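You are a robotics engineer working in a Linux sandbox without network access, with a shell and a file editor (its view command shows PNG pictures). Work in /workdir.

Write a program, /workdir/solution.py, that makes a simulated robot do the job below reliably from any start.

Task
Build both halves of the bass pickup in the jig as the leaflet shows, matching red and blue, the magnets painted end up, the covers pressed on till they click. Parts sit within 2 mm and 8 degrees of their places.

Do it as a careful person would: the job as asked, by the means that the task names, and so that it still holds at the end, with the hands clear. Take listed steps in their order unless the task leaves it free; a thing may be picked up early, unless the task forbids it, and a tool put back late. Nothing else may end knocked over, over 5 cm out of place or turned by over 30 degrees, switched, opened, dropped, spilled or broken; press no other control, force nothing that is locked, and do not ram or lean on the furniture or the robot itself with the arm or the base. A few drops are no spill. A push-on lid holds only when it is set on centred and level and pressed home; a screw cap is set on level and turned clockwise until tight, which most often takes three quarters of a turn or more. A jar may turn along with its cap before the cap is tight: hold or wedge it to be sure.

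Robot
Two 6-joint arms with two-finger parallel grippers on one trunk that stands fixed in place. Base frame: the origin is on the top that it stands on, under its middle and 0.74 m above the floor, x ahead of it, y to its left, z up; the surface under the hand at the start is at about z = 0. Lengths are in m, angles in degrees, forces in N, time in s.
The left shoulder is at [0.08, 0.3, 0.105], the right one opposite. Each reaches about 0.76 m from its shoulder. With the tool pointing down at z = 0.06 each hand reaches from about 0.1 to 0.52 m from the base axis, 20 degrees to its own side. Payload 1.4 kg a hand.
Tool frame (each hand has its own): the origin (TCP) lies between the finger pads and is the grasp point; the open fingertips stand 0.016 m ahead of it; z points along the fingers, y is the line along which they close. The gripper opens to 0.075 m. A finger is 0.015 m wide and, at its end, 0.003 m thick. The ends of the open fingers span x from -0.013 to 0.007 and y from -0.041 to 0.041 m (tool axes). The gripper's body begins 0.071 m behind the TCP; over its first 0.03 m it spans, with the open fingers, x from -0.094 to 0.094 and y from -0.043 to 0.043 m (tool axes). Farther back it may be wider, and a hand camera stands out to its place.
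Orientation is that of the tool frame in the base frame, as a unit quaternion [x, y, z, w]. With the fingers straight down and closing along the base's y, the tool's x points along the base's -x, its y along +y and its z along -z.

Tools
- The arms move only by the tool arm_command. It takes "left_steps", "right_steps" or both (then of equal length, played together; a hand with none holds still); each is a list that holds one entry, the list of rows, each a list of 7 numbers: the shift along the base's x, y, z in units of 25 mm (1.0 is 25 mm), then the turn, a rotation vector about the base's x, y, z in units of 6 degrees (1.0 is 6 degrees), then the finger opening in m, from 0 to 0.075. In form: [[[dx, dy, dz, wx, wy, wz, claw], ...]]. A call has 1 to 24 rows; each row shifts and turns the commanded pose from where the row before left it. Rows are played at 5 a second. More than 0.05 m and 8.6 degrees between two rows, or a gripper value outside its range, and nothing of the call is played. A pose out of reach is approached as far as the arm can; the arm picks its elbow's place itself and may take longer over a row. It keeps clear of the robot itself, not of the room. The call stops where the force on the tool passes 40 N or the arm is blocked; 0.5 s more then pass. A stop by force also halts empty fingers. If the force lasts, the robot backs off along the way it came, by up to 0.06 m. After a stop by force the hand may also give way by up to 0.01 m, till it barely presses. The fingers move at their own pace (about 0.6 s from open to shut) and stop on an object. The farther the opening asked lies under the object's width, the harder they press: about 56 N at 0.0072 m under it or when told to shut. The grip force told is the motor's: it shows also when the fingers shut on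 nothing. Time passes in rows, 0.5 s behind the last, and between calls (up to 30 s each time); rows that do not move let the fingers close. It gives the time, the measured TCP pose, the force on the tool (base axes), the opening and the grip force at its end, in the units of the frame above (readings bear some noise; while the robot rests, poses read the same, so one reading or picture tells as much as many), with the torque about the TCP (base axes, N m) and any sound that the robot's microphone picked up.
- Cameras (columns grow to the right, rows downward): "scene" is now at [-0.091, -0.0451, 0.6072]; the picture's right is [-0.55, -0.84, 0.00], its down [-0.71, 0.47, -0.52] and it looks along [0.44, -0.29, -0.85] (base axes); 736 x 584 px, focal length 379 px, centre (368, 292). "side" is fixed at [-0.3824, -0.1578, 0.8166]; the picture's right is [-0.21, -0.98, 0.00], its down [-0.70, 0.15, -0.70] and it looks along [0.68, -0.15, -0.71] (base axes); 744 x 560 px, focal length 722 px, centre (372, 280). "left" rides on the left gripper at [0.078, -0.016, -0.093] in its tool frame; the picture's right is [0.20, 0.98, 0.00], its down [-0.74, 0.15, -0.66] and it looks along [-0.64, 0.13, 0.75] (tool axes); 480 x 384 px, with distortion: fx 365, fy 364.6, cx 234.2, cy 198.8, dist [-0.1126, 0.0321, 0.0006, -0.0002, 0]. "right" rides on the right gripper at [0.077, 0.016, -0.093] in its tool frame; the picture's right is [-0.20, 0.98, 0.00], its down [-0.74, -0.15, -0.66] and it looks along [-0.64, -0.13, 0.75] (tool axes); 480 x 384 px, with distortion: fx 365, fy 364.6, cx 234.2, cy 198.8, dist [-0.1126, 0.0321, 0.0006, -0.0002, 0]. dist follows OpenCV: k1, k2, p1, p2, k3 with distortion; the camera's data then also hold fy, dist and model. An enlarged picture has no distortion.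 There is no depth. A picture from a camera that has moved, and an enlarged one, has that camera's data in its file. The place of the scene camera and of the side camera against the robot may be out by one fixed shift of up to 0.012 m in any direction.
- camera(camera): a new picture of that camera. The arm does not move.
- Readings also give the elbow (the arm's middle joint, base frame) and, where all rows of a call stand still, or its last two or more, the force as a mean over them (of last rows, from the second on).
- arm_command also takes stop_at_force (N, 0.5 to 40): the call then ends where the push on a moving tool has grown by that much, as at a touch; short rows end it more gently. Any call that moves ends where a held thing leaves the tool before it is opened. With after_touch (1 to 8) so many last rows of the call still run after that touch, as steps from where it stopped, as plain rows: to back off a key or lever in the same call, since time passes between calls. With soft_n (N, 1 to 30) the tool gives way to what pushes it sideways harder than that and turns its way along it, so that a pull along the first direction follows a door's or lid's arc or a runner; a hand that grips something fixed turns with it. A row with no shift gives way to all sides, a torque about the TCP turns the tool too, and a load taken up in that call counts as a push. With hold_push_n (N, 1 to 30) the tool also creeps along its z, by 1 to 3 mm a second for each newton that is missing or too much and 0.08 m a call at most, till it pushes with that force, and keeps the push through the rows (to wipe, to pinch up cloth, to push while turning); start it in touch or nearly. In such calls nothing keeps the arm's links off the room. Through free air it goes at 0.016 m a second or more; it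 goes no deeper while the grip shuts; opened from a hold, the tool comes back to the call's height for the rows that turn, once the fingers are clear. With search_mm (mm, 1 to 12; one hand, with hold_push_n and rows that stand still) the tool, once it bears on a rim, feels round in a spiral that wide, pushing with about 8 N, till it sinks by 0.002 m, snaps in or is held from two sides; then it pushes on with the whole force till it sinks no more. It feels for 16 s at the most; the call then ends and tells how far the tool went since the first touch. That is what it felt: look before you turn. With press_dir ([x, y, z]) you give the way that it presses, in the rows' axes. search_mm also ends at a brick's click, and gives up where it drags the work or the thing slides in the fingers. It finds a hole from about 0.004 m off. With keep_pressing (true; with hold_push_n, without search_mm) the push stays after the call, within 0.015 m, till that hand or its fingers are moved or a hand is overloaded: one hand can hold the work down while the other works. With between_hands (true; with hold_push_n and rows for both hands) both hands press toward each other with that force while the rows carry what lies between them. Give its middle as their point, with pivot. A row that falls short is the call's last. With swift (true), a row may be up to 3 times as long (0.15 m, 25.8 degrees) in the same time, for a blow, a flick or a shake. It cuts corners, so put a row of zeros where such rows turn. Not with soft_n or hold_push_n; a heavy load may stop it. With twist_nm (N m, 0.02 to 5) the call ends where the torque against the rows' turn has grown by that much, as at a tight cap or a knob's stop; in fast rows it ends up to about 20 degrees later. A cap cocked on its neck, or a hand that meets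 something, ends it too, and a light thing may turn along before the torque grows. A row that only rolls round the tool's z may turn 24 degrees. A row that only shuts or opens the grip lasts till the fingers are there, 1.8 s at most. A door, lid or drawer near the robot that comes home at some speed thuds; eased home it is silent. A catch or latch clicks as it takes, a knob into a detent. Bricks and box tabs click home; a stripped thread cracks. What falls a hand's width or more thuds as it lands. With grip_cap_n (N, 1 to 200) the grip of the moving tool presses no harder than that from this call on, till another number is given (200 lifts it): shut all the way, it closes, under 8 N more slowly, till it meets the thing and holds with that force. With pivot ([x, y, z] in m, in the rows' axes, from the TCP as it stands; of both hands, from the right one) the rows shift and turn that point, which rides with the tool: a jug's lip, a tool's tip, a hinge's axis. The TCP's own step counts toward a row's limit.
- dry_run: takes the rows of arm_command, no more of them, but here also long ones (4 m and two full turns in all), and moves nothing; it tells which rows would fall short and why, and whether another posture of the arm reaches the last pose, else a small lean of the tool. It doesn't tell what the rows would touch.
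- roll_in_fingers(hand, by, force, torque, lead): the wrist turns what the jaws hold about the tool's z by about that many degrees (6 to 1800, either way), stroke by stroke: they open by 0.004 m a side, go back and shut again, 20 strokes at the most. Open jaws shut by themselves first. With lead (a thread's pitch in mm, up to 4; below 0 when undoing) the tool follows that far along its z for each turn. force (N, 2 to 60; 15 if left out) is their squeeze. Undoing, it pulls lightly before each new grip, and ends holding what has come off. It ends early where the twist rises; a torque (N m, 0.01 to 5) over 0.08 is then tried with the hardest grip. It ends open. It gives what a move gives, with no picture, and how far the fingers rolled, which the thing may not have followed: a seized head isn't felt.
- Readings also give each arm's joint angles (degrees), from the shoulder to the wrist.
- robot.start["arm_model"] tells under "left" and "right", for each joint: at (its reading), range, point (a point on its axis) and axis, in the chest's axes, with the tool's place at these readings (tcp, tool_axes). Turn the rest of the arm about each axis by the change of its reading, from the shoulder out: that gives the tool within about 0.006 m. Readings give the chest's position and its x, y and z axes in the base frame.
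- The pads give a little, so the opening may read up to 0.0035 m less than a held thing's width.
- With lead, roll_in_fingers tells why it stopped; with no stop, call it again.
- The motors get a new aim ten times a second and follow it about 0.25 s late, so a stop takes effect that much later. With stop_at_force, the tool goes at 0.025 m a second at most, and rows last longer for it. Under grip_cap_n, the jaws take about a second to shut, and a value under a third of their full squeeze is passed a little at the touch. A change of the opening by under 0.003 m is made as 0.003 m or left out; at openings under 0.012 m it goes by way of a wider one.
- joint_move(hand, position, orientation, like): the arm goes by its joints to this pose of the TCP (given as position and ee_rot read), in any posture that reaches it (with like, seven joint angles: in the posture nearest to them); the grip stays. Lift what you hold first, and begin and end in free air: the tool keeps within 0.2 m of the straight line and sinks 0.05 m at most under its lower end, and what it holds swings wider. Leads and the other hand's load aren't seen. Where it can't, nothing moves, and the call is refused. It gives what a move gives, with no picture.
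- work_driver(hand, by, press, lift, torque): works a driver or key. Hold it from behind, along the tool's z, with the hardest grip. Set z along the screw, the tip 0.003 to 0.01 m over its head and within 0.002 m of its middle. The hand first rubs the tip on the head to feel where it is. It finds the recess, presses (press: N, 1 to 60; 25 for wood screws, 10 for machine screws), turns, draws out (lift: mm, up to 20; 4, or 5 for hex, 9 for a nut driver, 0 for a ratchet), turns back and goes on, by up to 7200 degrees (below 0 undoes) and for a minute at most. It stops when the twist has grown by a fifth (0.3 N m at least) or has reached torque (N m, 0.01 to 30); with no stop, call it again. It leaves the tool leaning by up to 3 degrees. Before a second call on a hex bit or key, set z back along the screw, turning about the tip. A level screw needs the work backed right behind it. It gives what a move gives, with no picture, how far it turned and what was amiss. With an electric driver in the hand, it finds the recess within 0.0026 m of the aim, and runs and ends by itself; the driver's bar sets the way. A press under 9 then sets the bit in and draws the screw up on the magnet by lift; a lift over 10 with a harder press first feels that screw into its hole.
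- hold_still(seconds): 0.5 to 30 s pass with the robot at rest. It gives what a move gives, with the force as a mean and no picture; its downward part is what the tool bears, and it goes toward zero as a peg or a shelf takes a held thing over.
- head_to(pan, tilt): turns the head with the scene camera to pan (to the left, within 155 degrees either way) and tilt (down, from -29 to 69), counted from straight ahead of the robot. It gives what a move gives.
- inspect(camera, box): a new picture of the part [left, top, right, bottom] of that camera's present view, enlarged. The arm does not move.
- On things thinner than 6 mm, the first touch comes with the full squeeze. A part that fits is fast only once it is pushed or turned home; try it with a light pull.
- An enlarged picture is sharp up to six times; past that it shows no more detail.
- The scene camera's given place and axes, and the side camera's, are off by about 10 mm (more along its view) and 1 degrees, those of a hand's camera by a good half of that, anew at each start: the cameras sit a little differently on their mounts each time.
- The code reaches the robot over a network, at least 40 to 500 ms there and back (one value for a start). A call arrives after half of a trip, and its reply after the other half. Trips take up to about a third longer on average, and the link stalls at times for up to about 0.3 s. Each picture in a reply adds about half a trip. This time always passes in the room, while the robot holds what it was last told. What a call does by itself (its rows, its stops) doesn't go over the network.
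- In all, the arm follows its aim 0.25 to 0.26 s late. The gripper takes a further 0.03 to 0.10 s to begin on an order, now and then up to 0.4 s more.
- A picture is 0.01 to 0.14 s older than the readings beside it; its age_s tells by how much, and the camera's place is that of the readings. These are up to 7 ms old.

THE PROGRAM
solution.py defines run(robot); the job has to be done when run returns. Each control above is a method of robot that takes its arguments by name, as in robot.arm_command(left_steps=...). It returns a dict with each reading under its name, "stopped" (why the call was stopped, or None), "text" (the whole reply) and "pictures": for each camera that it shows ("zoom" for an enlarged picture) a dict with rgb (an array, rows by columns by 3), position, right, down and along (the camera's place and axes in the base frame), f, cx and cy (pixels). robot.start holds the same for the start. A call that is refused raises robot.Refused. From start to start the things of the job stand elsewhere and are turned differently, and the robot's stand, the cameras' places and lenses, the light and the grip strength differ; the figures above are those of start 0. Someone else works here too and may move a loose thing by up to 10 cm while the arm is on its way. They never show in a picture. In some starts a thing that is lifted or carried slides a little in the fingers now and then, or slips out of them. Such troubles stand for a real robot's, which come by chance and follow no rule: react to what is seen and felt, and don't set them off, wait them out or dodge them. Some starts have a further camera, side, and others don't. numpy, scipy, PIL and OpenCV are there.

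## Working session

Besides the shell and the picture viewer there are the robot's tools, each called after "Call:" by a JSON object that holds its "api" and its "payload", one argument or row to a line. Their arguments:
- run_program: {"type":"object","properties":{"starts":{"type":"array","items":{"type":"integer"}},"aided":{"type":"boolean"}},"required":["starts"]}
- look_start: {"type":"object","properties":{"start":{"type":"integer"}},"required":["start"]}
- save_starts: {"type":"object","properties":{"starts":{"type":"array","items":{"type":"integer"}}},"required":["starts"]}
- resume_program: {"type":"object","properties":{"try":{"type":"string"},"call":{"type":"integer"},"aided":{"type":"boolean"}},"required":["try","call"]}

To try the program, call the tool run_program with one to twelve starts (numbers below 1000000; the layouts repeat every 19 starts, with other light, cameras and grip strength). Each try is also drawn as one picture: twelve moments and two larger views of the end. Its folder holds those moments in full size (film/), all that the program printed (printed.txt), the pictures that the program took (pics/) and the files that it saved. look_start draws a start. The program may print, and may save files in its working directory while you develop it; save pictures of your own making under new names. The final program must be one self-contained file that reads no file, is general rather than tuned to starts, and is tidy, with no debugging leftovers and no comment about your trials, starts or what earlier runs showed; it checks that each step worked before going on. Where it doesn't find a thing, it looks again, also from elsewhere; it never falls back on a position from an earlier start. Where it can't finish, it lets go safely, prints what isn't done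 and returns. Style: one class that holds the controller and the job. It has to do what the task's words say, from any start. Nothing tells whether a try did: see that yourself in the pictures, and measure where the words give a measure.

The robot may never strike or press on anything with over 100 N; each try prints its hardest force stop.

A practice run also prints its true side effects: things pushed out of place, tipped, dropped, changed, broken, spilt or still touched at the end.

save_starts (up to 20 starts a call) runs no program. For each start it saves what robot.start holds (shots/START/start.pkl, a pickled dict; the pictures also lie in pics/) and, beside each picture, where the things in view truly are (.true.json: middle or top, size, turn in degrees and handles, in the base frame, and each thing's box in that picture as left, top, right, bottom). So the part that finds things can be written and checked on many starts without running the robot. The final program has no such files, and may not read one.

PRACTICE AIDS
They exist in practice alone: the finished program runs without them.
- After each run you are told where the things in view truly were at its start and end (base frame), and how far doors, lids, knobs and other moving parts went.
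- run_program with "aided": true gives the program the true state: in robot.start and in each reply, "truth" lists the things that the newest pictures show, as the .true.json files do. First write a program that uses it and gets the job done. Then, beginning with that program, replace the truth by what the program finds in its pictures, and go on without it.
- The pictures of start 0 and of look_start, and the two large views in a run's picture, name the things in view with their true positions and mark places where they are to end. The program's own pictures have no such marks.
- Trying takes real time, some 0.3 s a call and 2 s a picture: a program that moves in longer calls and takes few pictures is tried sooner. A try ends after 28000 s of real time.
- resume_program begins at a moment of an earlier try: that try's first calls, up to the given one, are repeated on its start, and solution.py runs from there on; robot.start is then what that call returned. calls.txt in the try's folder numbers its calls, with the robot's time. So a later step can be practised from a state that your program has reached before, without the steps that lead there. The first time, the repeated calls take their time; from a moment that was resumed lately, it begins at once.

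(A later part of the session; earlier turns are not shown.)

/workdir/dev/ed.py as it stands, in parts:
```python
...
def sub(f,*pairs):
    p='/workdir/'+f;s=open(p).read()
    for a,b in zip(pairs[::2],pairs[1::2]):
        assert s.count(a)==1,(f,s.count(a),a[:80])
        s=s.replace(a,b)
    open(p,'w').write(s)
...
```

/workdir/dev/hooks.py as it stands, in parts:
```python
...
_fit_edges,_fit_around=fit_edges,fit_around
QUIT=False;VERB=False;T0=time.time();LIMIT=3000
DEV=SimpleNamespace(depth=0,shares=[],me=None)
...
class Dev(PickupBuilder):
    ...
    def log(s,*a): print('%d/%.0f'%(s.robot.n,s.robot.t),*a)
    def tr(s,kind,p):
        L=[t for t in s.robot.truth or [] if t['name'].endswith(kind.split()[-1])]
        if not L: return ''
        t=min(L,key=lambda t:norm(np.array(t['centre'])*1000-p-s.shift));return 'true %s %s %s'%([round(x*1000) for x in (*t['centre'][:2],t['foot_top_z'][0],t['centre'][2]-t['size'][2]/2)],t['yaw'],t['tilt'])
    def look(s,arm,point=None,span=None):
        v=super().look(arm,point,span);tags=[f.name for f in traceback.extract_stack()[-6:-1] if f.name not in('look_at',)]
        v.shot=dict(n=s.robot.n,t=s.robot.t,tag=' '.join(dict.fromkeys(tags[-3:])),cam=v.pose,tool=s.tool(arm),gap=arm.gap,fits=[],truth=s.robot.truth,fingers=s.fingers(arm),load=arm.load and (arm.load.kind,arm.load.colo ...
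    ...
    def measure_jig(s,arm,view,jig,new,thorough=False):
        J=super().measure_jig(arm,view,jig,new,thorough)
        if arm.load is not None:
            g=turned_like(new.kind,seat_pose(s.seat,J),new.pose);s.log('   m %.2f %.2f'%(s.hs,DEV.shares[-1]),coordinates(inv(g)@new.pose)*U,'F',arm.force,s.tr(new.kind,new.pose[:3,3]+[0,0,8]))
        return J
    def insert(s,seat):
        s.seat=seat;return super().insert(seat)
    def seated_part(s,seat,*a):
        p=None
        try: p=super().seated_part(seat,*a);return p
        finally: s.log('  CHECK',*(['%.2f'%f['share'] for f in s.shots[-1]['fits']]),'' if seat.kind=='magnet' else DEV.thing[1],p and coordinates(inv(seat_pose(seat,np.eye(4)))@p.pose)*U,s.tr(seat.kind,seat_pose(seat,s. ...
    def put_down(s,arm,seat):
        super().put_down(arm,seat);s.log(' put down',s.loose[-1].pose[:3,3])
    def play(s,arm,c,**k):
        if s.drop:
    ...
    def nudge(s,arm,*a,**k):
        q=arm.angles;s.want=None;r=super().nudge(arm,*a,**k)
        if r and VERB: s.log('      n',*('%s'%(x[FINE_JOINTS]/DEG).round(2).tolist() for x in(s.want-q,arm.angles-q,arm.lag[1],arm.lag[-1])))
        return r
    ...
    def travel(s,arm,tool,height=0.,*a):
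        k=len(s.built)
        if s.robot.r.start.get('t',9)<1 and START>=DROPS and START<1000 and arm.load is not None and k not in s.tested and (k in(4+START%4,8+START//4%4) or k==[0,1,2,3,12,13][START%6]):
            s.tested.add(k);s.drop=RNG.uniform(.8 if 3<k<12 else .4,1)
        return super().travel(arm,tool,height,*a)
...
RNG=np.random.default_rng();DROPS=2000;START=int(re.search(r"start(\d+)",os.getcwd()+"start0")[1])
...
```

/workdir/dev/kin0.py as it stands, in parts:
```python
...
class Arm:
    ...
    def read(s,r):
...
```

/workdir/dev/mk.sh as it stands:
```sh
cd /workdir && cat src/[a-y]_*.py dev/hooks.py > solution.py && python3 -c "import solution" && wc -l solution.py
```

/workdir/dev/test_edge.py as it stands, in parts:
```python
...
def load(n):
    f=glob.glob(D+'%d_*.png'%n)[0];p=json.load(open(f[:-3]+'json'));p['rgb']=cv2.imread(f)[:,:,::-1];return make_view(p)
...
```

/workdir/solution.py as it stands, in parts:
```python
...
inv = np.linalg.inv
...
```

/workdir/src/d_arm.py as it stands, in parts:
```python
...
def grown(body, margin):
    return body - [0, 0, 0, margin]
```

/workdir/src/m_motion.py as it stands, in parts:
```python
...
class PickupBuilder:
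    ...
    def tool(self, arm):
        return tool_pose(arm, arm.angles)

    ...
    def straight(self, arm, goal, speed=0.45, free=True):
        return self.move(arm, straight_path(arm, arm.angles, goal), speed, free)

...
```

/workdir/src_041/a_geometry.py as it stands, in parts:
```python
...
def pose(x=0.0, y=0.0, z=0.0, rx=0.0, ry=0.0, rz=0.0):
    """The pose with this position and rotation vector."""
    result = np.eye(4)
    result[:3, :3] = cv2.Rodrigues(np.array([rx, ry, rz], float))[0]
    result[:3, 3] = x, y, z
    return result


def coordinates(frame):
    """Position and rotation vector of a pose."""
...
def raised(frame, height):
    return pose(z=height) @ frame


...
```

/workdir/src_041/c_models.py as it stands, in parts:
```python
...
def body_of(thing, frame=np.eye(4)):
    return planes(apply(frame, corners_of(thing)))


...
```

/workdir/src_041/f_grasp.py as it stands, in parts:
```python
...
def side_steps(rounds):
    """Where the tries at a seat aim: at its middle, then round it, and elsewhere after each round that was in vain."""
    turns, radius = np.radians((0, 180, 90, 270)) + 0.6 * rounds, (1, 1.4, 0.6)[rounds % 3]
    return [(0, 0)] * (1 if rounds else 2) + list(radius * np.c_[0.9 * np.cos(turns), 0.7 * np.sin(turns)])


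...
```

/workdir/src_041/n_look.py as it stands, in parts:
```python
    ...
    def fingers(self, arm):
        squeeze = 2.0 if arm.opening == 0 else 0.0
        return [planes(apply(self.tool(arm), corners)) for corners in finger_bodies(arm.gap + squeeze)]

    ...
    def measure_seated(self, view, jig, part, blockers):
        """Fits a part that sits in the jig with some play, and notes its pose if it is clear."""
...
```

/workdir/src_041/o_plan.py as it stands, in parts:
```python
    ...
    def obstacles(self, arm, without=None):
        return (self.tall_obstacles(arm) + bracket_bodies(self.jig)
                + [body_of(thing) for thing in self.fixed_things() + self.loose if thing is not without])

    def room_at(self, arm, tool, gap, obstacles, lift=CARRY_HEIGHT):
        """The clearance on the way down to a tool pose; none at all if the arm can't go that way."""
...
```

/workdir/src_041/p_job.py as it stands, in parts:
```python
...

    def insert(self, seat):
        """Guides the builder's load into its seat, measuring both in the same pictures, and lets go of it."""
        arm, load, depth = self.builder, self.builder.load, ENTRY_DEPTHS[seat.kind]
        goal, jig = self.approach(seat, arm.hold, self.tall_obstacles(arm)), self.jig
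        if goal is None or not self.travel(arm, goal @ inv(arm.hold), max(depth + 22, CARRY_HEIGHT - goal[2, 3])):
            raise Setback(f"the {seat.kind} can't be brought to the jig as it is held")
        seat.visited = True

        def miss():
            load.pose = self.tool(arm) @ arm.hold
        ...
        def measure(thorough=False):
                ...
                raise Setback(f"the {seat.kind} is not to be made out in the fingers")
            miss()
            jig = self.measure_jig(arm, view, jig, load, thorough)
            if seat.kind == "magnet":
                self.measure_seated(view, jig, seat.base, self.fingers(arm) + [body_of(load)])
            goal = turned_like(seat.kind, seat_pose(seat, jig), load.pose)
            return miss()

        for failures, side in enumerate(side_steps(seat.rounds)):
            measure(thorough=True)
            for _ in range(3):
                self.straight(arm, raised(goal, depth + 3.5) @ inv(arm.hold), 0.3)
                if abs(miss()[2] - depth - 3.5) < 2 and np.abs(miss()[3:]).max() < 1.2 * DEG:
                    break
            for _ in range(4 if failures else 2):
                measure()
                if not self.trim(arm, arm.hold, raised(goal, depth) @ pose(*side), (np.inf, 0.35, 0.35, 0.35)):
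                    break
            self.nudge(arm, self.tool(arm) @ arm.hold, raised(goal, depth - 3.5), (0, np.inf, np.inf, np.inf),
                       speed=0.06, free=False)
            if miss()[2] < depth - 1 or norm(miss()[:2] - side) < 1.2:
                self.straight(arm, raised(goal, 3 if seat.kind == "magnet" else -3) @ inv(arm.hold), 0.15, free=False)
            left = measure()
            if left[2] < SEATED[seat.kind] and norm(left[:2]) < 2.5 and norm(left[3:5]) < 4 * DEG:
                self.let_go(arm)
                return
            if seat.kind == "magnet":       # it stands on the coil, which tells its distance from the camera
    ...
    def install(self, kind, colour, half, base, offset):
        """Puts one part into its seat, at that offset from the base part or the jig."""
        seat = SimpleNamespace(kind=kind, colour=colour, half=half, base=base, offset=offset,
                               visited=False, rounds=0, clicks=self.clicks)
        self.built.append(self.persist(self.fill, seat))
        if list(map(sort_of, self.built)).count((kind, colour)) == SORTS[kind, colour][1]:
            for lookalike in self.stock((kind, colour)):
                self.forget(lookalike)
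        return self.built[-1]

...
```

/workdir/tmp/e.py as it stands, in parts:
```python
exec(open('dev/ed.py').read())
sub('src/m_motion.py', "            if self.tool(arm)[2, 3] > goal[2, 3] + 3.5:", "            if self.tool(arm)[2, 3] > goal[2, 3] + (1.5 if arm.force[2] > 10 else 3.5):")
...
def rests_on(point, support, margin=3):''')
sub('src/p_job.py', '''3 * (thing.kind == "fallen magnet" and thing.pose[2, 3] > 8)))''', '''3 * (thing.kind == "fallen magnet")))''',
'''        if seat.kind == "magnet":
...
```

```bash
cd /workdir && awk '/INSTALL cover/{f=1} f' runs/042_start986/printed.txt | head -70 | cut -c1-170; echo; grep "CHECK\| cal " runs/042_start986/printed.txt | head -24 | cut -c1-200
```

```text
434/594 INSTALL cover red
437/603  hover cover [497.7 181.7   0. ] left direct tilt 10 open 52 cost 6 q [13. 43. 56. 75. 97. 47.]
439/603   reloc 0.91 [ 0.1  0.  -0.7  0.   0.   0. ] cov z -0.7 true [497, 182, 0, 0] -147.0 0
442/607   reloc 0.93 [-0.7  0.8 -0.1  0.   0.   0.1] cov z -0.8 true [497, 182, 0, 0] -147.0 0
454/624   hold 0.77 [-0.5  0.  -0.2 -0.1 -0.8  0. ] gap 29.5
454/624    m 0.77 0.99 [-1.   1.4 32.4  0.7 -0.2 -0.1] F [ 1.  -0.3 -0.4] true [362, 173, 59, 58] -135.0 0
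456/626    m 0.83 0.99 [-0.4  2.1 13.4  0.5  0.7 -0.3] F [ 0.  -0.1  0.3] true [362, 174, 39, 40] -135.0 1
462/634    m 0.85 0.99 [-0.4  0.5 13.   0.   1.  -0.1] F [-0.2  0.1 -0.2] true [363, 173, 39, 39] -135.0 1
469/645     off [ 1.2 -2.2 10.4] straight
470/645    m 0.89 0.93 [-0.6 -3.5  7.4 -1.2  0.  -0. ] F [1.4 1.  4.2] true [365, 170, 33, 34] -135.0 1
473/647   hold 0.84 [-0.   0.   0.1 -0.1  0.   0. ] gap 29.5
473/647    m 0.84 0.96 [-1.2 -2.  17.6 -0.5  0.3 -0.1] F [ 0.5  0.2 -0.6] true [364, 170, 44, 44] -135.0 1
475/649    m 0.86 0.98 [ 1.   1.1 13.6  0.4  0.1  0.1] F [0.  0.1 1.4] true [363, 174, 40, 40] -135.0 0
481/656    m 0.83 0.99 [-0.9  0.5 13.4  0.1  0.7  0.1] F [0.  0.5 0.5] true [363, 172, 39, 39] -135.0 1
487/664    m 0.87 0.99 [ 1.1  1.5 13.   0.3  0.2  0.2] F [ 0.4 -0.2  0.4] true [363, 175, 39, 39] -135.0 0
493/672    m 0.88 0.98 [-0.7  0.7 12.8  0.2  0.8  0.2] F [-0.1  0.7  0.5] true [363, 173, 39, 39] -135.0 1
500/681    m 0.85 0.96 [0.7 2.  8.9 1.  0.6 0.2] F [-1.2  0.3  2.7] true [363, 175, 35, 35] -135.0 1
503/682   hold 0.82 [-0.1  0.1  0.1 -0.1 -0.1  0. ] gap 29.5
503/682    m 0.82 0.97 [ 0.7  2.3 18.   1.2  0.7  0.1] F [-0.4 -0.6 -2. ] true [362, 175, 44, 44] -135.0 1
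505/685    m 0.87 0.98 [-0.6  0.6 14.1  0.5  0.   0.1] F [ 0.3  0.2 -0.7] true [363, 173, 40, 40] -135.0 0
511/692    m 0.86 0.99 [ 0.3  1.  14.3  0.6 -0.4  0.1] F [ 1.6  0.4 -0.5] true [363, 174, 40, 40] -135.0 1
517/699    m 0.84 0.99 [ 0.1  0.8 14.4  0.5 -0.4  0.1] F [ 0.9  0.1 -0.3] true [363, 173, 40, 40] -135.0 1
523/706    m 0.88 0.99 [ 1.1  0.2 14.3  0.4 -0.8 -0. ] F [ 0.7 -0.1  0.6] true [364, 173, 40, 40] -135.0 1
530/716    m 0.84 0.95 [-0.5  0.8  8.9  1.2 -0.1 -0. ] F [-1.8  0.9  3. ] true [363, 173, 35, 35] -135.0 1
533/718   hold 0.84 [-0.   0.   0.  -0.1 -0.   0. ] gap 29.5
533/718    m 0.84 0.98 [-1.1  2.3 17.7  1.5  0.  -0.1] F [ 0.1  0.5 -1.9] true [361, 173, 43, 44] -135.0 1
535/720    m 0.87 0.99 [-0.9  1.5 13.3  0.2  0.2 -0.1] F [ 0.8 -1.4 -0.2] true [362, 173, 39, 39] -135.0 0
541/727    m 0.85 0.99 [-0.6  0.6 13.6 -0.1  0.3  0. ] F [ 0.3 -0.3 -0.2] true [363, 173, 40, 40] -135.0 1
547/735    m 0.86 0.98 [-0.7  0.3 13.8 -0.3  0.4  0.1] F [ 0.6 -0.8 -1.1] true [363, 172, 40, 40] -135.0 1
553/742    m 0.85 0.98 [-0.4  0.2 14.  -0.3  0.3  0.1] F [-0.6 -1.4  0.2] true [363, 173, 40, 40] -135.0 1
560/753     off [-1.5 -0.3 11.2] straight
561/753    m 0.89 0.95 [-0.9  0.4  8.4  0.1  0.4 -0. ] F [-0.7  1.1 11.6] true [363, 172, 35, 35] -135.0 0
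564/755   hold 0.83 [-0.   0.   0.1 -0.  -0.  -0. ] gap 29.5
564/755    m 0.83 0.97 [-1.1  0.3 15.7  0.4  0.4 -0.1] F [-0.3 -0.5 -0.4] true [363, 172, 42, 42] -135.0 0
566/757    m 0.85 0.97 [-0.2  0.2 14.   0.4  0.1  0.1] F [ 0.7 -0.8  0.2] true [363, 173, 40, 40] -135.0 0
572/763    m 0.85 0.99 [ 0.4  0.6 14.1  0.4 -0.   0.2] F [ 1.4 -1.   0.6] true [363, 173, 40, 40] -135.0 0
578/771    m 0.84 0.98 [ 0.2  0.6 14.2  0.3  0.1  0.3] F [ 0.1 -0.1  0. ] true [363, 173, 40, 40] -135.0 0
584/778    m 0.86 0.99 [ 0.4  0.6 14.4  0.3  0.1  0.3] F [ 0.3 -0.2 -0.1] true [363, 173, 41, 41] -135.0 0
591/789     off [-1.7  1.2 11.7] straight
592/789    m 0.89 0.98 [-0.1  1.2  8.9 -0.6 -0.4 -0.2] F [0.4 1.8 4.4] true [363, 173, 35, 35] -135.0 1
595/791   hold 0.85 [-0.   0.   0.  -0.1 -0.   0. ] gap 29.5
595/791    m 0.85 0.94 [-1.3  1.2 18.3 -0.5 -0.4 -0.5] F [ 0.   0.2 -1.6] true [362, 173, 44, 44] -135.0 1
597/793    m 0.88 0.97 [-0.2 -0.  11.1  0.3  0.3  0.2] F [-2.  -0.1 -1.6] true [363, 173, 37, 37] -135.0 0
599/795    m 0.87 0.98 [ 0.6 -1.5 12.2 -0.   0.1  0.2] F [-1.   1.5  0. ] true [365, 172, 38, 38] -135.0 0
601/798     off [ 0.3 -0.7 11.6] straight
602/798    m 0.89 0.93 [-0.1 -1.6  8.6 -0.8 -0.1 -0.3] F [ 0.8 -0.1  5.8] true [364, 172, 34, 35] -135.0 1
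Setback: the cover would not go in
607/805   hold 0.81 [-0.   0.   0.1 -0.2 -0.   0. ] gap 29.5
611/812   hold 0.82 [-0.2 -0.1  0.2  0.2 -0.2 -0. ] gap 29.5
617/822   touch 3 steps -3.0 F [-0.4  1.4  6.1] lean 9 load 0.5
619/827  put down [179.9  18.    0. ]
621/831  hover cover [370.7  10.3   0. ] left direct tilt 0 open 52 cost 0 q [ 48.  40.  63.  77.  90. -62.]
623/831   reloc 0.99 [-0.1  0.1  1.5  0.   0.  -0. ] cov z 1.5 true [370, 12, 0, 0] -110.0 0
626/835   reloc 0.99 [-0.2  0.3 -0.3  0.   0.  -0. ] cov z 1.2 true [370, 12, 0, 0] -110.0 0
634/849   hold 0.86 [ 0.  -0.   3.2 -0.1 -1.4  0. ] gap 29.5
634/849    m 0.86 0.97 [-1.2 -0.2 26.  -0.8  1.4 -0.3] F [ 1.  -0.4 -0.3] true [364, 174, 51, 52] 45.0 1
637/853    m 0.90 0.98 [ 1.   0.6 12.3 -0.3 -0.1 -0.2] F [ 0.2 -0.2 -0.7] true [363, 172, 39, 39] 45.0 0
641/857    m 0.92 0.98 [-0.5  0.5 12.3 -0.5  0.3 -0.2] F [ 1.5 -0.4 -0.8] true [364, 173, 38, 38] 45.0 1
643/861     off [-2.1  0.1 11.8] straight
644/861    m 0.95 0.98 [ 0.5 -0.4  8.7  1.2 -0.1  0.1] F [0.9 0.6 4.7] true [363, 173, 35, 35] 45.0 2
647/863   hold 0.86 [ 0.1  0.1 -0.  -0.2  0.1 -0.1] gap 29.5
647/863    m 0.86 0.99 [ 1.8 -2.5 19.2  1.2 -0.2  0.1] F [-0.4  0.5 -0.5] true [360, 173, 45, 45] 45.0 2
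649/866    m 0.90 0.97 [ 2.5 -0.8 12.8  0.1 -0.2 -0.1] F [-1.   1.2 -1.7] true [361, 172, 39, 39] 45.0 1
652/869    m 0.90 0.99 [ 0.5  1.3 12.4  0.5  0.3 -0.2] F [-0.9  0.2 -0.1] true [364, 171, 38, 39] 45.0 1
654/873     off [ 1.3 -3.5 10.2] straight
655/873    m 0.96 0.85 [ 0.8  4.2  7.1  1.3 -0.6  0. ] F [ 1.6 -0.4  9.7] true [366, 169, 33, 33] 45.0 2
658/875   hold 0.87 [ 0.   0.   0.   0.   0.1 -0. ] gap 29.5
658/875    m 0.87 0.98 [ 1.1  3.6 17.5  0.9 -0.9  0.1] F [-0.1 -0.8 -1.2] true [365, 170, 43, 44] 45.0 2
660/877    m 0.92 0.97 [-0.  -0.1 11.  -0.3 -0.   0.1] F [ 0.7 -0.3  0.8] true [363, 173, 37, 37] 45.0 1
666/884    m 0.92 0.98 [-0.7 -0.3 10.  -0.3  0.5  0. ] F [ 0.9 -0.2  0.3] true [364, 173, 36, 36] 45.0 1

24/31  cal left 1 0.92 [-0.2  0.1  0.1 -0.1  2.1  0.3] [-2.2 -5.9 -0.4] [ 71.6 -12.8 -95.2]
27/38  cal left 2 0.92 [-0.3  0.3 -0.   0.1  2.   0.2] [-1.5 -6.4  0.2] [ 71.6 -12.8 -95.2]
59/81   CHECK 0.97 0.83 0.85 [ 0.5  0.1  0.5  0.4  0.9 -0.1] [ 0.3  0.1  0.   0.   0.  -0.1] true [363, 171, 18, 18] 45.0 0
93/129   CHECK 0.77 0.85 0.82 [-1.   0.3  1.2  1.3  5.1 -0.5] [ 0.2 -0.4  0.   0.   0.   0.1] true [295, 103, 18, 18] 45.0 0
120/167   CHECK 0.98 0.95 1.00 [ 0.7 -0.1  1.2 -0.7 -0.6  0. ] [ 0.5 -0.7  0.   0.   0.  -0.2] true [363, 171, 21, 21] 45.0 0
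152/209   CHECK 0.73 1.00 1.00 [ 1.   0.1  1.5 -0.6 -1.2  0.1] [-0.3 -0.5  0.   0.   0.  -0.2] true [295, 104, 21, 21] -135.0 0
184/253   CHECK 0.89 0.95  [ 0.  0.  0.  0.  0. -0.] true [375, 183, 21, 20] 146.0 0
210/292   CHECK 0.93 0.97  [ 1.7 -0.3  0.   0.   0.   0.1] true [376, 184, 21, 20] 150.0 0
246/337   CHECK 0.98 1.00  [ 0.1  0.1  0.   0.   0.  -0.2] true [367, 176, 21, 20] -90.0 0
280/381   CHECK 0.86 0.97  [0.9 0.1 0.  0.  0.  0.3] true [359, 168, 21, 20] -29.0 0
310/424   CHECK 0.99 1.00  [-0.  -0.   0.   0.   0.  -0.1] true [307, 116, 21, 20] 4.0 0
358/485   CHECK 0.99 0.99  [ 1.4 -1.2  0.   0.   0.   0.3] true [308, 116, 21, 20] 4.0 0
396/541   CHECK 0.99 0.99  [-0.1 -0.6  0.   0.   0.  -0.1] true [300, 108, 21, 20] -89.0 0
434/594   CHECK 0.85 0.97  [-0.1 -0.   0.   0.   0.   0. ] true [292, 100, 21, 20] 107.0 0
```

```bash
cd /workdir && cp tmp/solution_040.py solution.py && python3 - <<'E'
import pickle,numpy as np
np.set_printoptions(precision=1,suppress=True,linewidth=200)
S=pickle.load(open('runs/042_start986/shots.pkl','rb'))
last=None
for s in S:
    if s['n']<90 or s['n']>700: continue
    if not ('insert' in s['tag'] or 'seated' in s['tag']): continue
    T={t['name']:t for t in s['truth'] or []}
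    c=T.get('red coil');c=c and (np.array(c['centre'][:2])*1000,c['yaw'])
    F=s['fits'];rel=''
    if len(F)>=2 and s['n']<440:
        R=np.linalg.inv(F[-2]['pose'])@F[-1]['pose'];rel=(R[:3,3],round(F[-2]['share'],2),round(F[-1]['share'],2),(np.linalg.inv(F[-2]['pose'])@s['cam'])[:3,3])
    if s['n']<300 or str(c)!=last: print(s['n'],s['tag'][-16:],s['load'] and s['load'][0],c,rel)
    last=str(c)
E
grep -n -A14 "def side_steps" src/*.py | cut -d- -f3-; grep -n -A42 "def measure_jig" src/n_look.py
```

```text
90 insert measure plate (array([379., 390.]), -39.0) (array([-48.2,  -5.7, -18. ]), np.float64(0.84), np.float64(0.9), array([ 68.1,  14.1, 114. ]))
93 fill seated_part None (array([379., 390.]), -39.0) (array([-1. ,  0.3,  1.2]), np.float64(0.85), np.float64(0.82), array([ 68. ,  11.9, 161.3]))
107 insert measure coil (array([363., 170.]), 44.0) 
110 insert measure coil (array([363., 171.]), 45.0) (array([ 47.4,  -5.9, -28.6]), np.float64(0.95), np.float64(0.96), array([ 70.1,  13.4, 121.3]))
114 insert measure coil (array([364., 171.]), 45.0) (array([ 47.8,  -6.6, -27.9]), np.float64(0.98), np.float64(0.95), array([ 70.2,  13.1, 121.3]))
117 insert measure coil (array([363., 171.]), 45.0) (array([ 47.4,  -5.3, -20.7]), np.float64(0.92), np.float64(0.97), array([ 69.7,  12.4, 122. ]))
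120 fill seated_part None (array([363., 171.]), 45.0) (array([ 0.7, -0.1,  1.2]), np.float64(0.95), np.float64(1.0), array([ 70.4,  12.2, 154.5]))
136 insert measure coil (array([363., 171.]), 45.0) 
139 insert measure coil (array([363., 171.]), 45.0) (array([-46.5,  -5.3, -30.5]), np.float64(0.91), np.float64(0.92), array([ 71.9,  15.1, 117.5]))
143 insert measure coil (array([363., 171.]), 45.0) (array([-48.7,  -6.6, -29.7]), np.float64(0.92), np.float64(0.92), array([ 71.9,  14.8, 117.5]))
149 insert measure coil (array([363., 171.]), 45.0) (array([-47.9,  -5.2, -21.2]), np.float64(0.83), np.float64(0.92), array([ 71.5,  14. , 118.7]))
152 fill seated_part None (array([363., 171.]), 45.0) (array([1. , 0.1, 1.5]), np.float64(1.0), np.float64(1.0), array([ 72.1,  13.9, 152.7]))
171 insert measure magnet (array([363., 171.]), 45.0) (array([-47.3,   5.4,  21. ]), np.float64(0.82), np.float64(0.96), array([-51.1, -65.9, 179.7]))
174 insert measure magnet (array([363., 171.]), 45.0) (array([-47.2,   5.4,  21. ]), np.float64(0.95), np.float64(1.0), array([-51.2, -69.3, 159.9]))
177 insert measure magnet (array([363., 171.]), 45.0) (array([-47.2,   5.4,  21. ]), np.float64(0.94), np.float64(1.0), array([-51. , -68.8, 159.1]))
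181 insert measure magnet (array([362., 171.]), 44.0) (array([-47.1,   5.3,  21. ]), np.float64(0.95), np.float64(0.98), array([-51.4, -68.6, 145.8]))
184 fill seated_part None (array([362., 171.]), 44.0) (array([-47.2,   5.3,  21. ]), np.float64(0.89), np.float64(0.95), array([-51.3, -69.6, 177.2]))
201 insert measure magnet (array([362., 171.]), 44.0) (array([-47.2,   5.3,  21. ]), np.float64(0.85), np.float64(1.0), array([-40. , -65.7, 183.3]))
204 insert measure magnet (array([362., 171.]), 44.0) (array([-47.3,   5.3,  21. ]), np.float64(0.98), np.float64(0.89), array([-40.9, -66. , 160.2]))
207 insert measure magnet (array([362., 171.]), 45.0) (array([-47.2,   5. ,  21. ]), np.float64(0.93), np.float64(0.84), array([-39.4, -67.1, 148.4]))
210 fill seated_part None (array([364., 172.]), 45.0) (array([-48.9,   5.3,  21. ]), np.float64(0.93), np.float64(0.97), array([-37.8, -69. , 179.5]))
224 insert measure magnet (array([364., 172.]), 45.0) (array([-48.8,   5.3,  21. ]), np.float64(0.92), np.float64(0.96), array([ 63.4,  17.8, 155.7]))
229 insert measure magnet (array([364., 172.]), 45.0) (array([-48.8,   5.5,  21. ]), np.float64(0.96), np.float64(0.94), array([ 60. ,  17.4, 128.4]))
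235 insert measure magnet (array([364., 172.]), 45.0) (array([-48.8,   5.4,  21. ]), np.float64(0.96), np.float64(0.94), array([ 60. ,  18.1, 128.1]))
243 insert measure magnet (array([363., 172.]), 45.0) (array([-47.8,   5.3,  21. ]), np.float64(0.93), np.float64(0.91), array([ 60.9,  17.3, 119.6]))
246 fill seated_part None (array([363., 172.]), 45.0) (array([-47.8,   5.2,  21. ]), np.float64(0.98), np.float64(1.0), array([ 66.2,  15.4, 150.1]))
262 insert measure magnet (array([363., 172.]), 45.0) (array([-48.1,   5.2,  21. ]), np.float64(0.88), np.float64(0.98), array([ 70. ,  44.8, 159.2]))
266 insert measure magnet (array([363., 172.]), 45.0) (array([-48.1,   5.2,  21. ]), np.float64(0.89), np.float64(0.96), array([ 67.8,  42.7, 132.3]))
272 insert measure magnet (array([363., 172.]), 45.0) (array([-48.2,   5.1,  21. ]), np.float64(0.88), np.float64(0.96), array([ 68.4,  43.4, 132.8]))
277 insert measure magnet (array([363., 172.]), 45.0) (array([-49.1,   5.2,  21. ]), np.float64(0.9), np.float64(1.0), array([ 69. ,  42.5, 119.3]))
280 fill seated_part None (array([363., 172.]), 45.0) (array([-49.,   5.,  21.]), np.float64(0.86), np.float64(0.97), array([ 73.7,  43.9, 151.3]))
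296 insert measure magnet (array([363., 172.]), 45.0) (array([48.1,  5.4, 21. ]), np.float64(0.99), np.float64(1.0), array([-23.3, -43.2, 178.9]))
299 insert measure magnet (array([363., 172.]), 45.0) (array([48.1,  5.3, 21. ]), np.float64(1.0), np.float64(1.0), array([-24.7, -43.5, 157.9]))
470 insert measure cover (array([365., 170.]), 45.0) 
472 insert measure cover (array([364., 171.]), 45.0) 
561 insert measure cover (array([364., 170.]), 45.0) 
655 insert measure cover (array([365., 169.]), 45.0) 
657 insert measure cover (array([364., 170.]), 45.0) 
675 insert measure cover (array([363., 170.]), 45.0) 
src/f_grasp.py:58:def side_steps(rounds):
    """Where the tries at a seat aim: at its middle, then round it, and elsewhere after each round that was in vain."""
    turns, radius = np.radians((0, 180, 90, 270)) + 0.6 * rounds, (1, 1.4, 0.6)[rounds % 3]
    return [(0, 0)] * (1 if rounds else 2) + list(radius * np.c_[0.9 * np.cos(turns), 0.7 * np.sin(turns)])


def under_camera(arm, tool):
    """The gap between the hand's camera and the table."""
    return apply(tool @ arm.mount, (0, 0, -9))[2] - 22


def eased(arm):
    """The slight lean that the load is given when it is set down, where the hand would else lean onto the table."""
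    hand = inv(arm.hold) @ DOWN
    axis, limit = np.cross(hand[:3, 2], (0, 0, 1)), (46 if hand[2, 0] > 0 else 42) * DEG
220:    def measure_jig(self, arm, view, jig, newcomer, thorough=False):
221-        """The jig's pose in a close view, part of which the newcomer may hide."""
222-        blockers = self.fingers(arm) + [body_of(newcomer)] + [grown(body_of(part, jig), 0.5) for part in self.built]
223-        fit = (fit_around if thorough else fit_edges)(
224-            view, jig_edges, jig, [4, 4, 2, 0.6, 0.6, 1], (3, 2, 1, 0.5), blockers)
225-        if fit.share < 0.55:
226-            if thorough:
227-                raise Setback("the jig is not to be made out")
228-            return self.measure_jig(arm, view, jig, newcomer, True)
229-        return fit.pose
230-
231-    def measure_seated(self, view, jig, part, blockers):
232-        """Fits a part that sits in the jig with some play, and notes its pose if it is clear."""
233-        blockers = blockers + bracket_bodies(jig) + [body_of(other, jig) for other in self.built if other is not part]
234-        fit = (fit_edges if part.kind == "plate" else fit_around)(
235-            view, edges_of(part), jig @ part.pose, [0.7, 0.7, 0.1, 0.2, 0.2, 1], (1.2, 0.7, 0.4), blockers)
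236-        if fit.share > 0.7 and fit.merit > 20:
237-            part.pose = levelled(inv(jig) @ fit.pose, part.pose[2, 3])
238-        return fit
```

```bash
cd /workdir && grep -n -A48 "    def travel" src/o_plan.py | cut -d- -f2-; grep -n -A22 "    def approach" src/o_plan.py | cut -d- -f2-; grep -n "ENTRY_DEPTHS =\|SEATED =\|CARRY_HEIGHT =\|^SIZES\|^NESTS" -A1 src/*.py | cut -c1-200; grep -A18 "^def fit_around" src/b_edges.py; grep -A14 "    def look(" src/n_look.py; grep -A6 "^def seat_pose" src/*.py | cut -d- -f2-
```

```text
126:    def travel(self, arm, tool, height=0.0, leeway=1.0):
        """Takes the tool to that height over a pose to which it can go down. Returns whether there was a way."""
        low = posture_for(arm, tool)
        up = None if low is None else rising_path(arm, low, height)
        for path in islice(self.routes(arm, up[-1]), 8) if up else ():
            samples = [path[i] for i in np.linspace(0, len(path) - 1, 13, endpoint=False).astype(int)]
            refused = self.first_refused(arm, samples + up[::-2] + postures_round(low, leeway))
            if refused is None:
                self.move(arm, path)
                return True
            if refused >= len(samples) - 1:
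                break
        return False

    def park(self, arm):
        if not is_parked(arm):
            path = None if self.jig is None else next(self.routes(arm, PARKED), None)
            self.move(arm, path or level_path(arm, arm.angles, PARKED))

    def engage(self, arm):
        """Gets an arm ready to work, with the other one out of its way."""
        self.park(self.arms[arm is self.arms[0]])
        if arm.sightings is None:
            self.calibrate(arm)
32:    def approach(self, seat, hold, obstacles):
        """The pose in which a part that is held so goes best into its seat, or None."""
        turns = (0, 180, 20, -20, 160, -160) if seat.kind == "magnet" else (0, 180)
        options = []
        for turn in turns:
            goal = seat_pose(seat, self.jig) @ pose(rz=turn * DEG)
            room = self.room_at(self.builder, goal @ inv(hold), 45, obstacles, ENTRY_DEPTHS[seat.kind] + 25)
            options.append((min(room, 12) - (turn % 180 > 0), goal))
        room, goal = max(options, key=lambda option: option[0])
        return goal if room > 3 else None

    def plans(self, thing, seat, arms):
        """The ways to take a thing, the best first. A direct one lets it go into the seat as it is held."""
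        obstacles = {arm.name: self.obstacles(arm, thing) for arm in arms}
        tall, queue = self.tall_obstacles(self.builder), []
        for grasp in grasps(thing):
            for arm in arms:
                direct = grasp.use == "insert" and arm is self.builder and seat is not None
                cost = grasp.cost + RELAY_COST * (not direct) + 50 * (arm is not self.builder)
                plan = SimpleNamespace(**vars(grasp), kind=thing.kind, arm=arm, direct=direct)
                heapq.heappush(queue, (cost, len(queue), False, plan))
        while queue:
            cost, order, checked, plan = heapq.heappop(queue)
src/c_models.py:5:SIZES = {"plate": (31, 15, 8), "coil": (28, 12, 14), "magnet": (4, 4, 19), "fallen magnet": (9.5, 4, 8),
src/c_models.py-6-         "cover": (31, 15, 12), "holder": (70, 18, 12), "label": (32, 9, 0.2),
--
src/c_models.py:10:NESTS = {"red": (-48, 6.1), "blue": (48, 6.1)}              # beside the label of that colour
src/c_models.py-11-LABEL_ROW = -31
--
src/f_grasp.py:8:ENTRY_DEPTHS = {"plate": BRACKET_HEIGHT, "coil": 5.0, "magnet": 14.0, "cover": 9.0}
src/f_grasp.py:9:SEATED = {"plate": 1.5, "coil": 1.8, "magnet": 10.8, "cover": 5.5}           # how high over its seat it may be let go
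src/f_grasp.py-10-GRIP = 30.0
src/f_grasp.py:11:CARRY_HEIGHT = 52.0
src/f_grasp.py-12-RELAY_COST = 60.0
def fit_around(view, model, guess, spread, reaches, blockers=()):
    """The best of several fits that begin a first reach apart."""
    steps = (0, -reaches[0], reaches[0])
    return max((fit_edges(view, model, guess @ pose(x, y), spread, reaches, blockers, guess)
                for x in steps for y in steps), key=lambda fit: fit.merit)
    def look(self, arm, point=None, span=None):
        """The hand camera's view; given a point, enlarged to that span round it."""
        camera, lens = self.tool(arm) @ arm.mount, arm.lens
        if point is None:
            picture = self.robot.camera(camera=arm.name)["pictures"][arm.name]
        else:
            seen = apply(inv(camera), point)
            half = lens.size / 2 * min(1, span * lens.focal[0] / max(seen[2], 1) / lens.size[0])
            middle = np.clip(project(lens, seen), half, lens.size - half)
            area = np.r_[middle - half, middle + half].round().astype(int).tolist()
            picture = self.robot.inspect(camera=arm.name, box=area)["pictures"]["zoom"]
        view = make_view(picture)
        view.pose = camera
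        return view

src/f_grasp.py:def seat_pose(seat, jig):
    """Where a part belongs, given the jig's pose."""
    return jig @ (seat.offset if seat.base is None else seat.base.pose @ seat.offset)


def turned_like(kind, frame, other):
    """Of the poses that are the same for this kind of part, the one that is turned most like the other."""
```

```bash
cd /workdir && sed -n 1,31p src/o_plan.py; sed -n 84,125p src/o_plan.py
```

```text
    # ------------------------------------------------------------ planning

    def tall_obstacles(self, arm):
        """The robot's other parts, the leaflet and the wall behind it, each with a margin."""
        other = self.arms[arm is self.arms[0]]
        bodies = [grown(body, 4) for body in self.trunk] + [grown(planes(balls_at(other, PARKED, 75)[:, :3]), 45)]
        if self.leaflet is not None:
            bodies += [planes(apply(self.leaflet, LEAFLET_ZONE)),
                       planes(apply(self.leaflet @ pose(y=700), box(2000, 500, -500, 1500)))]
        return bodies

    def obstacles(self, arm, without=None):
        return (self.tall_obstacles(arm) + bracket_bodies(self.jig)
                + [body_of(thing) for thing in self.fixed_things() + self.loose if thing is not without])

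    def room_at(self, arm, tool, gap, obstacles, lift=CARRY_HEIGHT):
        """The clearance on the way down to a tool pose; none at all if the arm can't go that way."""
        low = posture_for(arm, tool)
        path = None if low is None else rising_path(arm, low, lift)
        if path is None:
            return -np.inf
        balls = np.vstack([balls_at(arm, path[i], gap) for i in (0, 1, -1)])
        in_joints = min(np.abs(arm.limits.T + arm.offset - low).min(), low[2] - 20 * DEG) / DEG / 2
        return min(clearance(balls, obstacles), under_camera(arm, tool), in_joints)

    def room_for(self, plan, thing, obstacles, lift=CARRY_HEIGHT):
        """The clearance of a grasp. Where the thing seems to lie under the table's level, so does the table."""
        tool = raised(thing.pose, max(0, -thing.pose[2, 3])) @ plan.tool
        return self.room_at(plan.arm, tool, plan.opening, obstacles, lift)

                        makeshifts.append(goal @ ease)
        yield from makeshifts

    def room_for_load(self, arm, goal):
        """The clearance of the hand and its load when that is set down in this pose."""
        obstacles = self.obstacles(arm)
        return min(self.room_at(arm, goal @ inv(arm.hold), arm.gap + 16, obstacles),
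                   clearance(carried(part_balls(arm.load.kind), raised(goal, 4)), obstacles) - 3)

    def routes(self, arm, goal):
        """Paths to a posture that keep clear of everything known, the shortest first."""
        start, obstacles = arm.angles, self.obstacles(arm)

        def room(angles):
            balls = balls_at(arm, angles, max(arm.gap, arm.opening))
            if arm.load is not None:
                balls = np.vstack([balls, carried(part_balls(arm.load.kind), tool_pose(arm, angles) @ arm.hold)])
            return clearance(balls, obstacles)

        def swung(posture, like):
            return np.r_[like[0], posture[1:5], like[5]]

        shapes = [posture_for(arm, pose(*arm.points[0, :2] + (radius, 0), height, ry=(90 - height) / 250) @ DOWN)
                  for radius, height in ((320, 90), (230, 90), (300, 150), (160, 130))]
        shapes = [shape for shape in shapes if shape is not None] + [PARKED]
        middle = (start + goal) / 2
        detours = [[]] + [[swung(shape, like)] for shape in shapes[:-1] for like in (middle, goal, start)]
        detours += [[swung(shape, start * roll), swung(shape, goal * roll)]
                    for shape in shapes for roll in (np.ones(6), np.arange(6) < 5)]
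        least = min(room(start), room(goal))
        for needed in (min(8, least - 1), min(0, least - 3)):
            for stops in detours:
                path = [step for a, b in zip([start, *stops], [*stops, goal]) for step in level_path(arm, a, b)]
                if all(room(angles) > needed for angles in path):
                    yield path

    def first_refused(self, arm, postures):
        """The index of the first of these postures that the robot would not reach, or None."""
        steps = [[row for row, _ in self.rows(arm, [angles - arm.offset for angles in postures], split=False)]]
        short = re.search(r"fall short: row (\d+)", self.robot.dry_run(**{arm.name + "_steps": steps})["text"])
        return int(short[1]) - 1 if short else None
```

```bash
cd /workdir && grep -A12 "^def rising_path\|^def straight_path" src/d_arm.py | head -34; python3 - <<'E'
exec(open('dev/ed.py').read())
sub('src/p_job.py','''    def insert(self, seat):
''','''    def look_past(self, arm, part, goal, jig):
        """Takes the load aside from over its goal for a moment, to measure a part that it may have pushed about."""
        over = raised(goal, 28) @ inv(arm.hold)
        self.straight(arm, over)
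        for side in np.array([42, -48]) * np.sign(arm.mount[1, 3]):
            aside = raised(over @ pose(y=side), -5)
            if self.room_at(arm, aside, arm.gap, self.obstacles(arm), 8) > 3 and self.travel(arm, aside, 8):
                view, arm.load.pose = self.look(arm, goal[:3, 3], 130), self.tool(arm) @ arm.hold
                jig = self.measure_jig(arm, view, jig, arm.load, True)
                self.measure_seated(view, jig, part, self.fingers(arm) + [grown(body_of(arm.load), 1)])
                self.straight(arm, over)
                return

    def insert(self, seat):
''','''        for failures, side in enumerate(side_steps(seat.rounds)):
            measure(thorough=True)
''','''        for failures, side in enumerate(side_steps(seat.rounds)):
            if seat.kind == "cover" and seat.touched:
                self.look_past(arm, seat.base, goal, jig)
            measure(thorough=True)
''','''            self.nudge(arm, self.tool(arm) @ arm.hold, raised(goal, depth - 3.5)''','''            seat.touched = True
            self.nudge(arm, self.tool(arm) @ arm.hold, raised(goal, depth - 3.5)''',
'visited=False, rounds=0,','visited=False, touched=False, rounds=0,')
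sub('dev/hooks.py','LIMIT=3000','LIMIT=1500','''        s.seat=seat;return super().insert(seat)
''','''        s.seat=seat
        if seat.kind=='cover' and not seat.touched:
            s.was=seat.base.pose;seat.base.pose=seat.base.pose@pose(*RNG.choice([-1,1],2)*[1.5,2.8])
        return super().insert(seat)
    def look_past(s,arm,part,goal,jig):
        k=len(s.shots);super().look_past(arm,part,goal,jig)
        s.log('  PAST',*(['%.2f'%f['share'] for f in s.shots[-1]['fits']] if s.shots[k:] else ['NONE']),coordinates(inv(s.was)@part.pose)*U,s.tr('coil',goal[:3,3]))
''')
E
python3 dev/lint.py; sh dev/mk.sh; for d in runs/041_* runs/038_*; do echo -n "$d "; grep -m1 " cal " $d/printed.txt | cut -c1-30; done
```

```text
def straight_path(arm, angles, goal):
    """Postures that take the tool to the goal on a straight line, or None."""
    origin = tool_pose(arm, angles)
    way, path = coordinates(inv(origin) @ goal), [angles]
    for share in np.linspace(0, 1, int(norm(way * LEVER) / 12) + 2)[1:]:
        path.append(solve(arm, origin @ pose(*way * share), path[-1], margin=3 * DEG))
        if path[-1] is None:
            return None
    return path[1:]


def withdrawn(tool, height):
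    """The tool lifted by that height. One that leans also draws back, the more so once it is over the parts."""
--
def rising_path(arm, angles, height):
    """Postures that withdraw the tool by that height, or None."""
    tool, path = tool_pose(arm, angles), [angles]
    for step in np.linspace(0, height, 5)[1:]:
        path.append(solve(arm, withdrawn(tool, step), path[-1], margin=3 * DEG))
        if path[-1] is None:
            return None
    return path


def level_path(arm, angles, goal):
    """Postures that turn all joints evenly to the goal's while the tool's height changes evenly."""
    first, last = tool_pose(arm, angles)[2, 3], tool_pose(arm, goal)[2, 3]
unused local leaflet_edges eye
unused local measure goal
1926 lines; longest 120 ; over 125: 0
2077 solution.py
runs/041_start969 24/27  cal right 1 0.93 [-0.3 
runs/041_start973 25/33  cal left 1 0.94 [ 1.7  
runs/041_start974 17/29  cal left 1 0.92 [ 0.6 -
runs/041_start976 24/37  cal right 1 0.91 [-1.6 
runs/041_start981 17/27  cal left 1 0.92 [ 0.   
runs/041_start984 25/35  cal left 1 0.93 [-1.2  
runs/041_start986 24/24  cal left 1 0.92 [-0.1  
runs/041_start987 24/31  cal right 1 0.91 [ 0.5 
runs/038_* grep: runs/038_*/printed.txt: No such file or directory
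```

Call:
{"api": "run_program", "payload": {
  "starts": [986,969,987,978],
  "aided": true
}}

```text
start 986: the program ran to its end; ended at 877 s after 656 calls; force stops 0; side effects: pu cover blue is still touched; picture: runs/043_start986/film.png
truly, at the start (base frame, m): base plate middle [0.543, 0.326, 0.004], turned 32.0 degrees; red coil middle [0.379, 0.39, 0.007], turned -39.0 degrees; red magnet middle [0.568, 0.271, 0.009], turned -75.0 degrees; red magnet middle [0.505, 0.124, 0.009], turned 54.0 degrees; red magnet middle [0.419, 0.13, 0.009], turned 101.0 degrees; base plate middle [0.164, -0.089, 0.004], turned -94.0 degrees; blue coil middle [0.082, 0.08, 0.007], turned 166.0 degrees; blue magnet middle [0.221, 0.055, 0.009], turned -37.0 degrees; blue magnet middle [0.164, 0.19, 0.015], turned -129.0 degrees; blue magnet middle [0.142, 0.164, 0.015], turned -129.0 degrees; blue magnet middle [0.04, -0.102, 0.009], turned 64.0 degrees; pickup cover middle [0.497, 0.182, 0.006], turned -147.0 degrees; pickup cover middle [0.37, 0.012, 0.006], turned -110.0 degrees; magnet holder middle [0.45, 0.32, 0.006], turned -135.0 degrees; pickup leaflet middle [0.509, -0.094, 0.133], turned -129.0 degrees; magnet holder middle [0.153, 0.177, 0.006], turned -129.0 degrees
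truly, at the end (base frame, m): base plate middle [0.363, 0.171, 0.022], turned 45.0 degrees; red magnet middle [0.359, 0.167, 0.03], turned -29.0 degrees; red magnet middle [0.367, 0.176, 0.03], turned -89.0 degrees; red magnet middle [0.375, 0.184, 0.03], turned 151.0 degrees; base plate middle [0.296, 0.103, 0.022], turned 45.0 degrees; blue coil middle [0.296, 0.102, 0.028], turned -135.0 degrees; blue magnet middle [0.308, 0.115, 0.03], turned 6.0 degrees; blue magnet middle [0.3, 0.107, 0.03], turned -90.0 degrees; blue magnet middle [0.292, 0.098, 0.03], turned 100.0 degrees; blue magnet middle [0.284, 0.09, 0.03], turned -68.0 degrees; pickup cover middle [0.363, 0.171, 0.032], turned -135.0 degrees; pickup cover middle [0.299, 0.101, 0.041], turned 45.0 degrees; magnet holder middle [0.153, 0.176, 0.006], turned -129.0 degrees; magnet holder middle [0.45, 0.32, 0.006], turned -135.0 degrees; pickup leaflet middle [0.509, -0.094, 0.133], turned -129.0 degrees

start 969: the program ran to its end; ended at 885 s after 651 calls; force stops 0; side effects: pu cover red is still touched; picture: runs/043_start969/film.png
truly, at the start (base frame, m): base plate middle [0.421, -0.049, 0.004], turned 35.0 degrees; red coil middle [0.226, -0.214, 0.007], turned -162.0 degrees; red magnet middle [0.162, -0.035, 0.009], turned 161.0 degrees; red magnet middle [0.101, -0.073, 0.015], turned -45.0 degrees; red magnet middle [0.192, -0.154, 0.009], turned -77.0 degrees; red magnet middle [0.231, -0.085, 0.009], turned 158.0 degrees; base plate middle [0.436, -0.515, 0.004], turned 118.0 degrees; blue coil middle [0.463, -0.119, 0.007], turned -75.0 degrees; blue magnet middle [0.481, -0.275, 0.009], turned -99.0 degrees; blue magnet middle [0.348, -0.292, 0.009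], turned -130.0 degrees; blue magnet middle [0.621, -0.275, 0.009], turned 18.0 degrees; blue magnet middle [0.564, -0.418, 0.009], turned -43.0 degrees; pickup cover middle [0.298, -0.003, 0.006], turned -119.0 degrees; pickup cover middle [0.567, -0.178, 0.006], turned 9.0 degrees; magnet holder middle [0.479, -0.349, 0.006], turned -45.0 degrees; pickup leaflet middle [0.571, 0.041, 0.133], turned -44.0 degrees
truly, at the end (base frame, m): base plate middle [0.324, -0.131, 0.022], turned -45.0 degrees; red coil middle [0.324, -0.13, 0.028], turned 135.0 degrees; red magnet middle [0.328, -0.135, 0.03], turned 116.0 degrees; red magnet middle [0.337, -0.142, 0.03], turned -90.0 degrees; red magnet middle [0.32, -0.127, 0.03], turned 60.0 degrees; red magnet middle [0.312, -0.119, 0.03], turned 115.0 degrees; base plate middle [0.392, -0.2, 0.022], turned 135.0 degrees; blue coil middle [0.392, -0.2, 0.028], turned -44.0 degrees; blue magnet middle [0.388, -0.196, 0.03], turned -145.0 degrees; blue magnet middle [0.38, -0.188, 0.03], turned -176.0 degrees; blue magnet middle [0.396, -0.204, 0.03], turned -27.0 degrees; blue magnet middle [0.405, -0.212, 0.03], turned -87.0 degrees; pickup cover middle [0.351, -0.105, 0.064], turned 135.0 degrees; pickup cover middle [0.567, -0.178, 0.006], turned 9.0 degrees; magnet holder middle [0.112, -0.086, 0.006], turned -45.0 degrees; pickup leaflet middle [0.571, 0.041, 0.133], turned -44.0 degrees

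start 987: the program ran to its end; ended at 967 s after 624 calls; force stops 0; side effects: pu cover blue is still touched; picture: runs/043_start987/film.png
truly, at the start (base frame, m): base plate middle [0.194, -0.205, 0.004], turned 112.0 degrees; red coil middle [0.346, -0.264, 0.007], turned 152.0 degrees; red magnet middle [0.103, 0.007, 0.009], turned -139.0 degrees; red magnet middle [0.194, 0.013, 0.015], turned -33.0 degrees; red magnet middle [0.222, -0.006, 0.015], turned -33.0 degrees; red magnet middle [0.272, -0.072, 0.009], turned -106.0 degrees; base plate middle [0.523, -0.166, 0.004], turned 31.0 degrees; blue coil middle [0.616, -0.261, 0.007], turned -57.0 degrees; blue magnet middle [0.446, -0.226, 0.009], turned -162.0 degrees; blue magnet middle [0.446, -0.404, 0.015], turned -23.0 degrees; blue magnet middle [0.72, -0.285, 0.009], turned -98.0 degrees; blue magnet middle [0.601, -0.306, 0.009], turned -24.0 degrees; pickup cover middle [0.455, -0.104, 0.006], turned 113.0 degrees; pickup cover middle [0.357, -0.013, 0.006], turned -16.0 degrees; magnet holder middle [0.462, -0.411, 0.006], turned -23.0 degrees; magnet holder middle [0.208, 0.004, 0.006], turned -33.0 degrees
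truly, at the end (base frame, m): base plate middle [0.324, -0.131, 0.022], turned -45.0 degrees; red coil middle [0.324, -0.131, 0.028], turned 135.0 degrees; red magnet middle [0.335, -0.143, 0.03], turned 179.0 degrees; red magnet middle [0.328, -0.134, 0.03], turned -90.0 degrees; red magnet middle [0.319, -0.127, 0.03], turned -82.0 degrees; red magnet middle [0.311, -0.118, 0.03], turned -150.0 degrees; base plate middle [0.392, -0.199, 0.022], turned -45.0 degrees; blue coil middle [0.393, -0.199, 0.028], turned 135.0 degrees; blue magnet middle [0.38, -0.187, 0.03], turned -30.0 degrees; blue magnet middle [0.389, -0.195, 0.03], turned -60.0 degrees; blue magnet middle [0.405, -0.211, 0.03], turned 17.0 degrees; blue magnet middle [0.397, -0.203, 0.03], turned -62.0 degrees; pickup cover middle [0.405, -0.077, 0.006], turned 106.0 degrees; pickup cover middle [0.325, -0.129, 0.041], turned -45.0 degrees; magnet holder middle [0.209, 0.004, 0.006], turned -33.0 degrees; pickup leaflet middle [0.556, 0.046, 0.133], turned -47.0 degrees

start 978: the program ran to its end; ended at 908 s after 643 calls; force stops 0; side effects: pu cover red is still touched; picture: runs/043_start978/film.png
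truly, at the start (base frame, m): base plate middle [0.343, 0.091, 0.004], turned 150.0 degrees; red coil middle [0.474, 0.229, 0.007], turned 39.0 degrees; red magnet middle [0.499, 0.319, 0.009], turned -69.0 degrees; red magnet middle [0.566, 0.345, 0.009], turned 80.0 degrees; red magnet middle [0.429, 0.373, 0.015], turned -136.0 degrees; red magnet middle [0.257, 0.387, 0.009], turned -151.0 degrees; base plate middle [0.236, 0.059, 0.004], turned -127.0 degrees; blue coil middle [0.437, 0.138, 0.007], turned -160.0 degrees; blue magnet middle [0.23, 0.239, 0.009], turned -154.0 degrees; blue magnet middle [0.239, 0.053, 0.012], turned 98.0 degrees; blue magnet middle [0.108, 0.188, 0.015], turned -119.0 degrees; blue magnet middle [0.05, 0.085, 0.009], turned 170.0 degrees; pickup cover middle [0.293, 0.486, 0.006], turned -147.0 degrees; pickup cover middle [0.263, -0.013, 0.006], turned -175.0 degrees; magnet holder middle [0.441, 0.385, 0.006], turned -136.0 degrees; pickup leaflet middle [0.554, 0.029, 0.133], turned -132.0 degrees
truly, at the end (base frame, m): base plate middle [0.295, 0.174, 0.022], turned -135.0 degrees; red coil middle [0.363, 0.241, 0.028], turned 45.0 degrees; red magnet middle [0.367, 0.245, 0.03], turned -32.0 degrees; red magnet middle [0.351, 0.228, 0.03], turned 123.0 degrees; red magnet middle [0.375, 0.253, 0.03], turned -91.0 degrees; red magnet middle [0.359, 0.237, 0.03], turned -107.0 degrees; base plate middle [0.363, 0.241, 0.022], turned 45.0 degrees; blue coil middle [0.296, 0.174, 0.028], turned -135.0 degrees; blue magnet middle [0.308, 0.187, 0.03], turned 62.0 degrees; blue magnet middle [0.291, 0.17, 0.03], turned -23.0 degrees; blue magnet middle [0.3, 0.178, 0.03], turned 114.0 degrees; blue magnet middle [0.283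, 0.163, 0.03], turned 33.0 degrees; pickup cover middle [0.366, 0.241, 0.041], turned -134.0 degrees; pickup cover middle [0.263, -0.013, 0.006], turned -175.0 degrees; magnet holder middle [0.441, 0.385, 0.006], turned -136.0 degrees; magnet holder middle [0.116, 0.203, 0.006], turned -119.0 degrees
```

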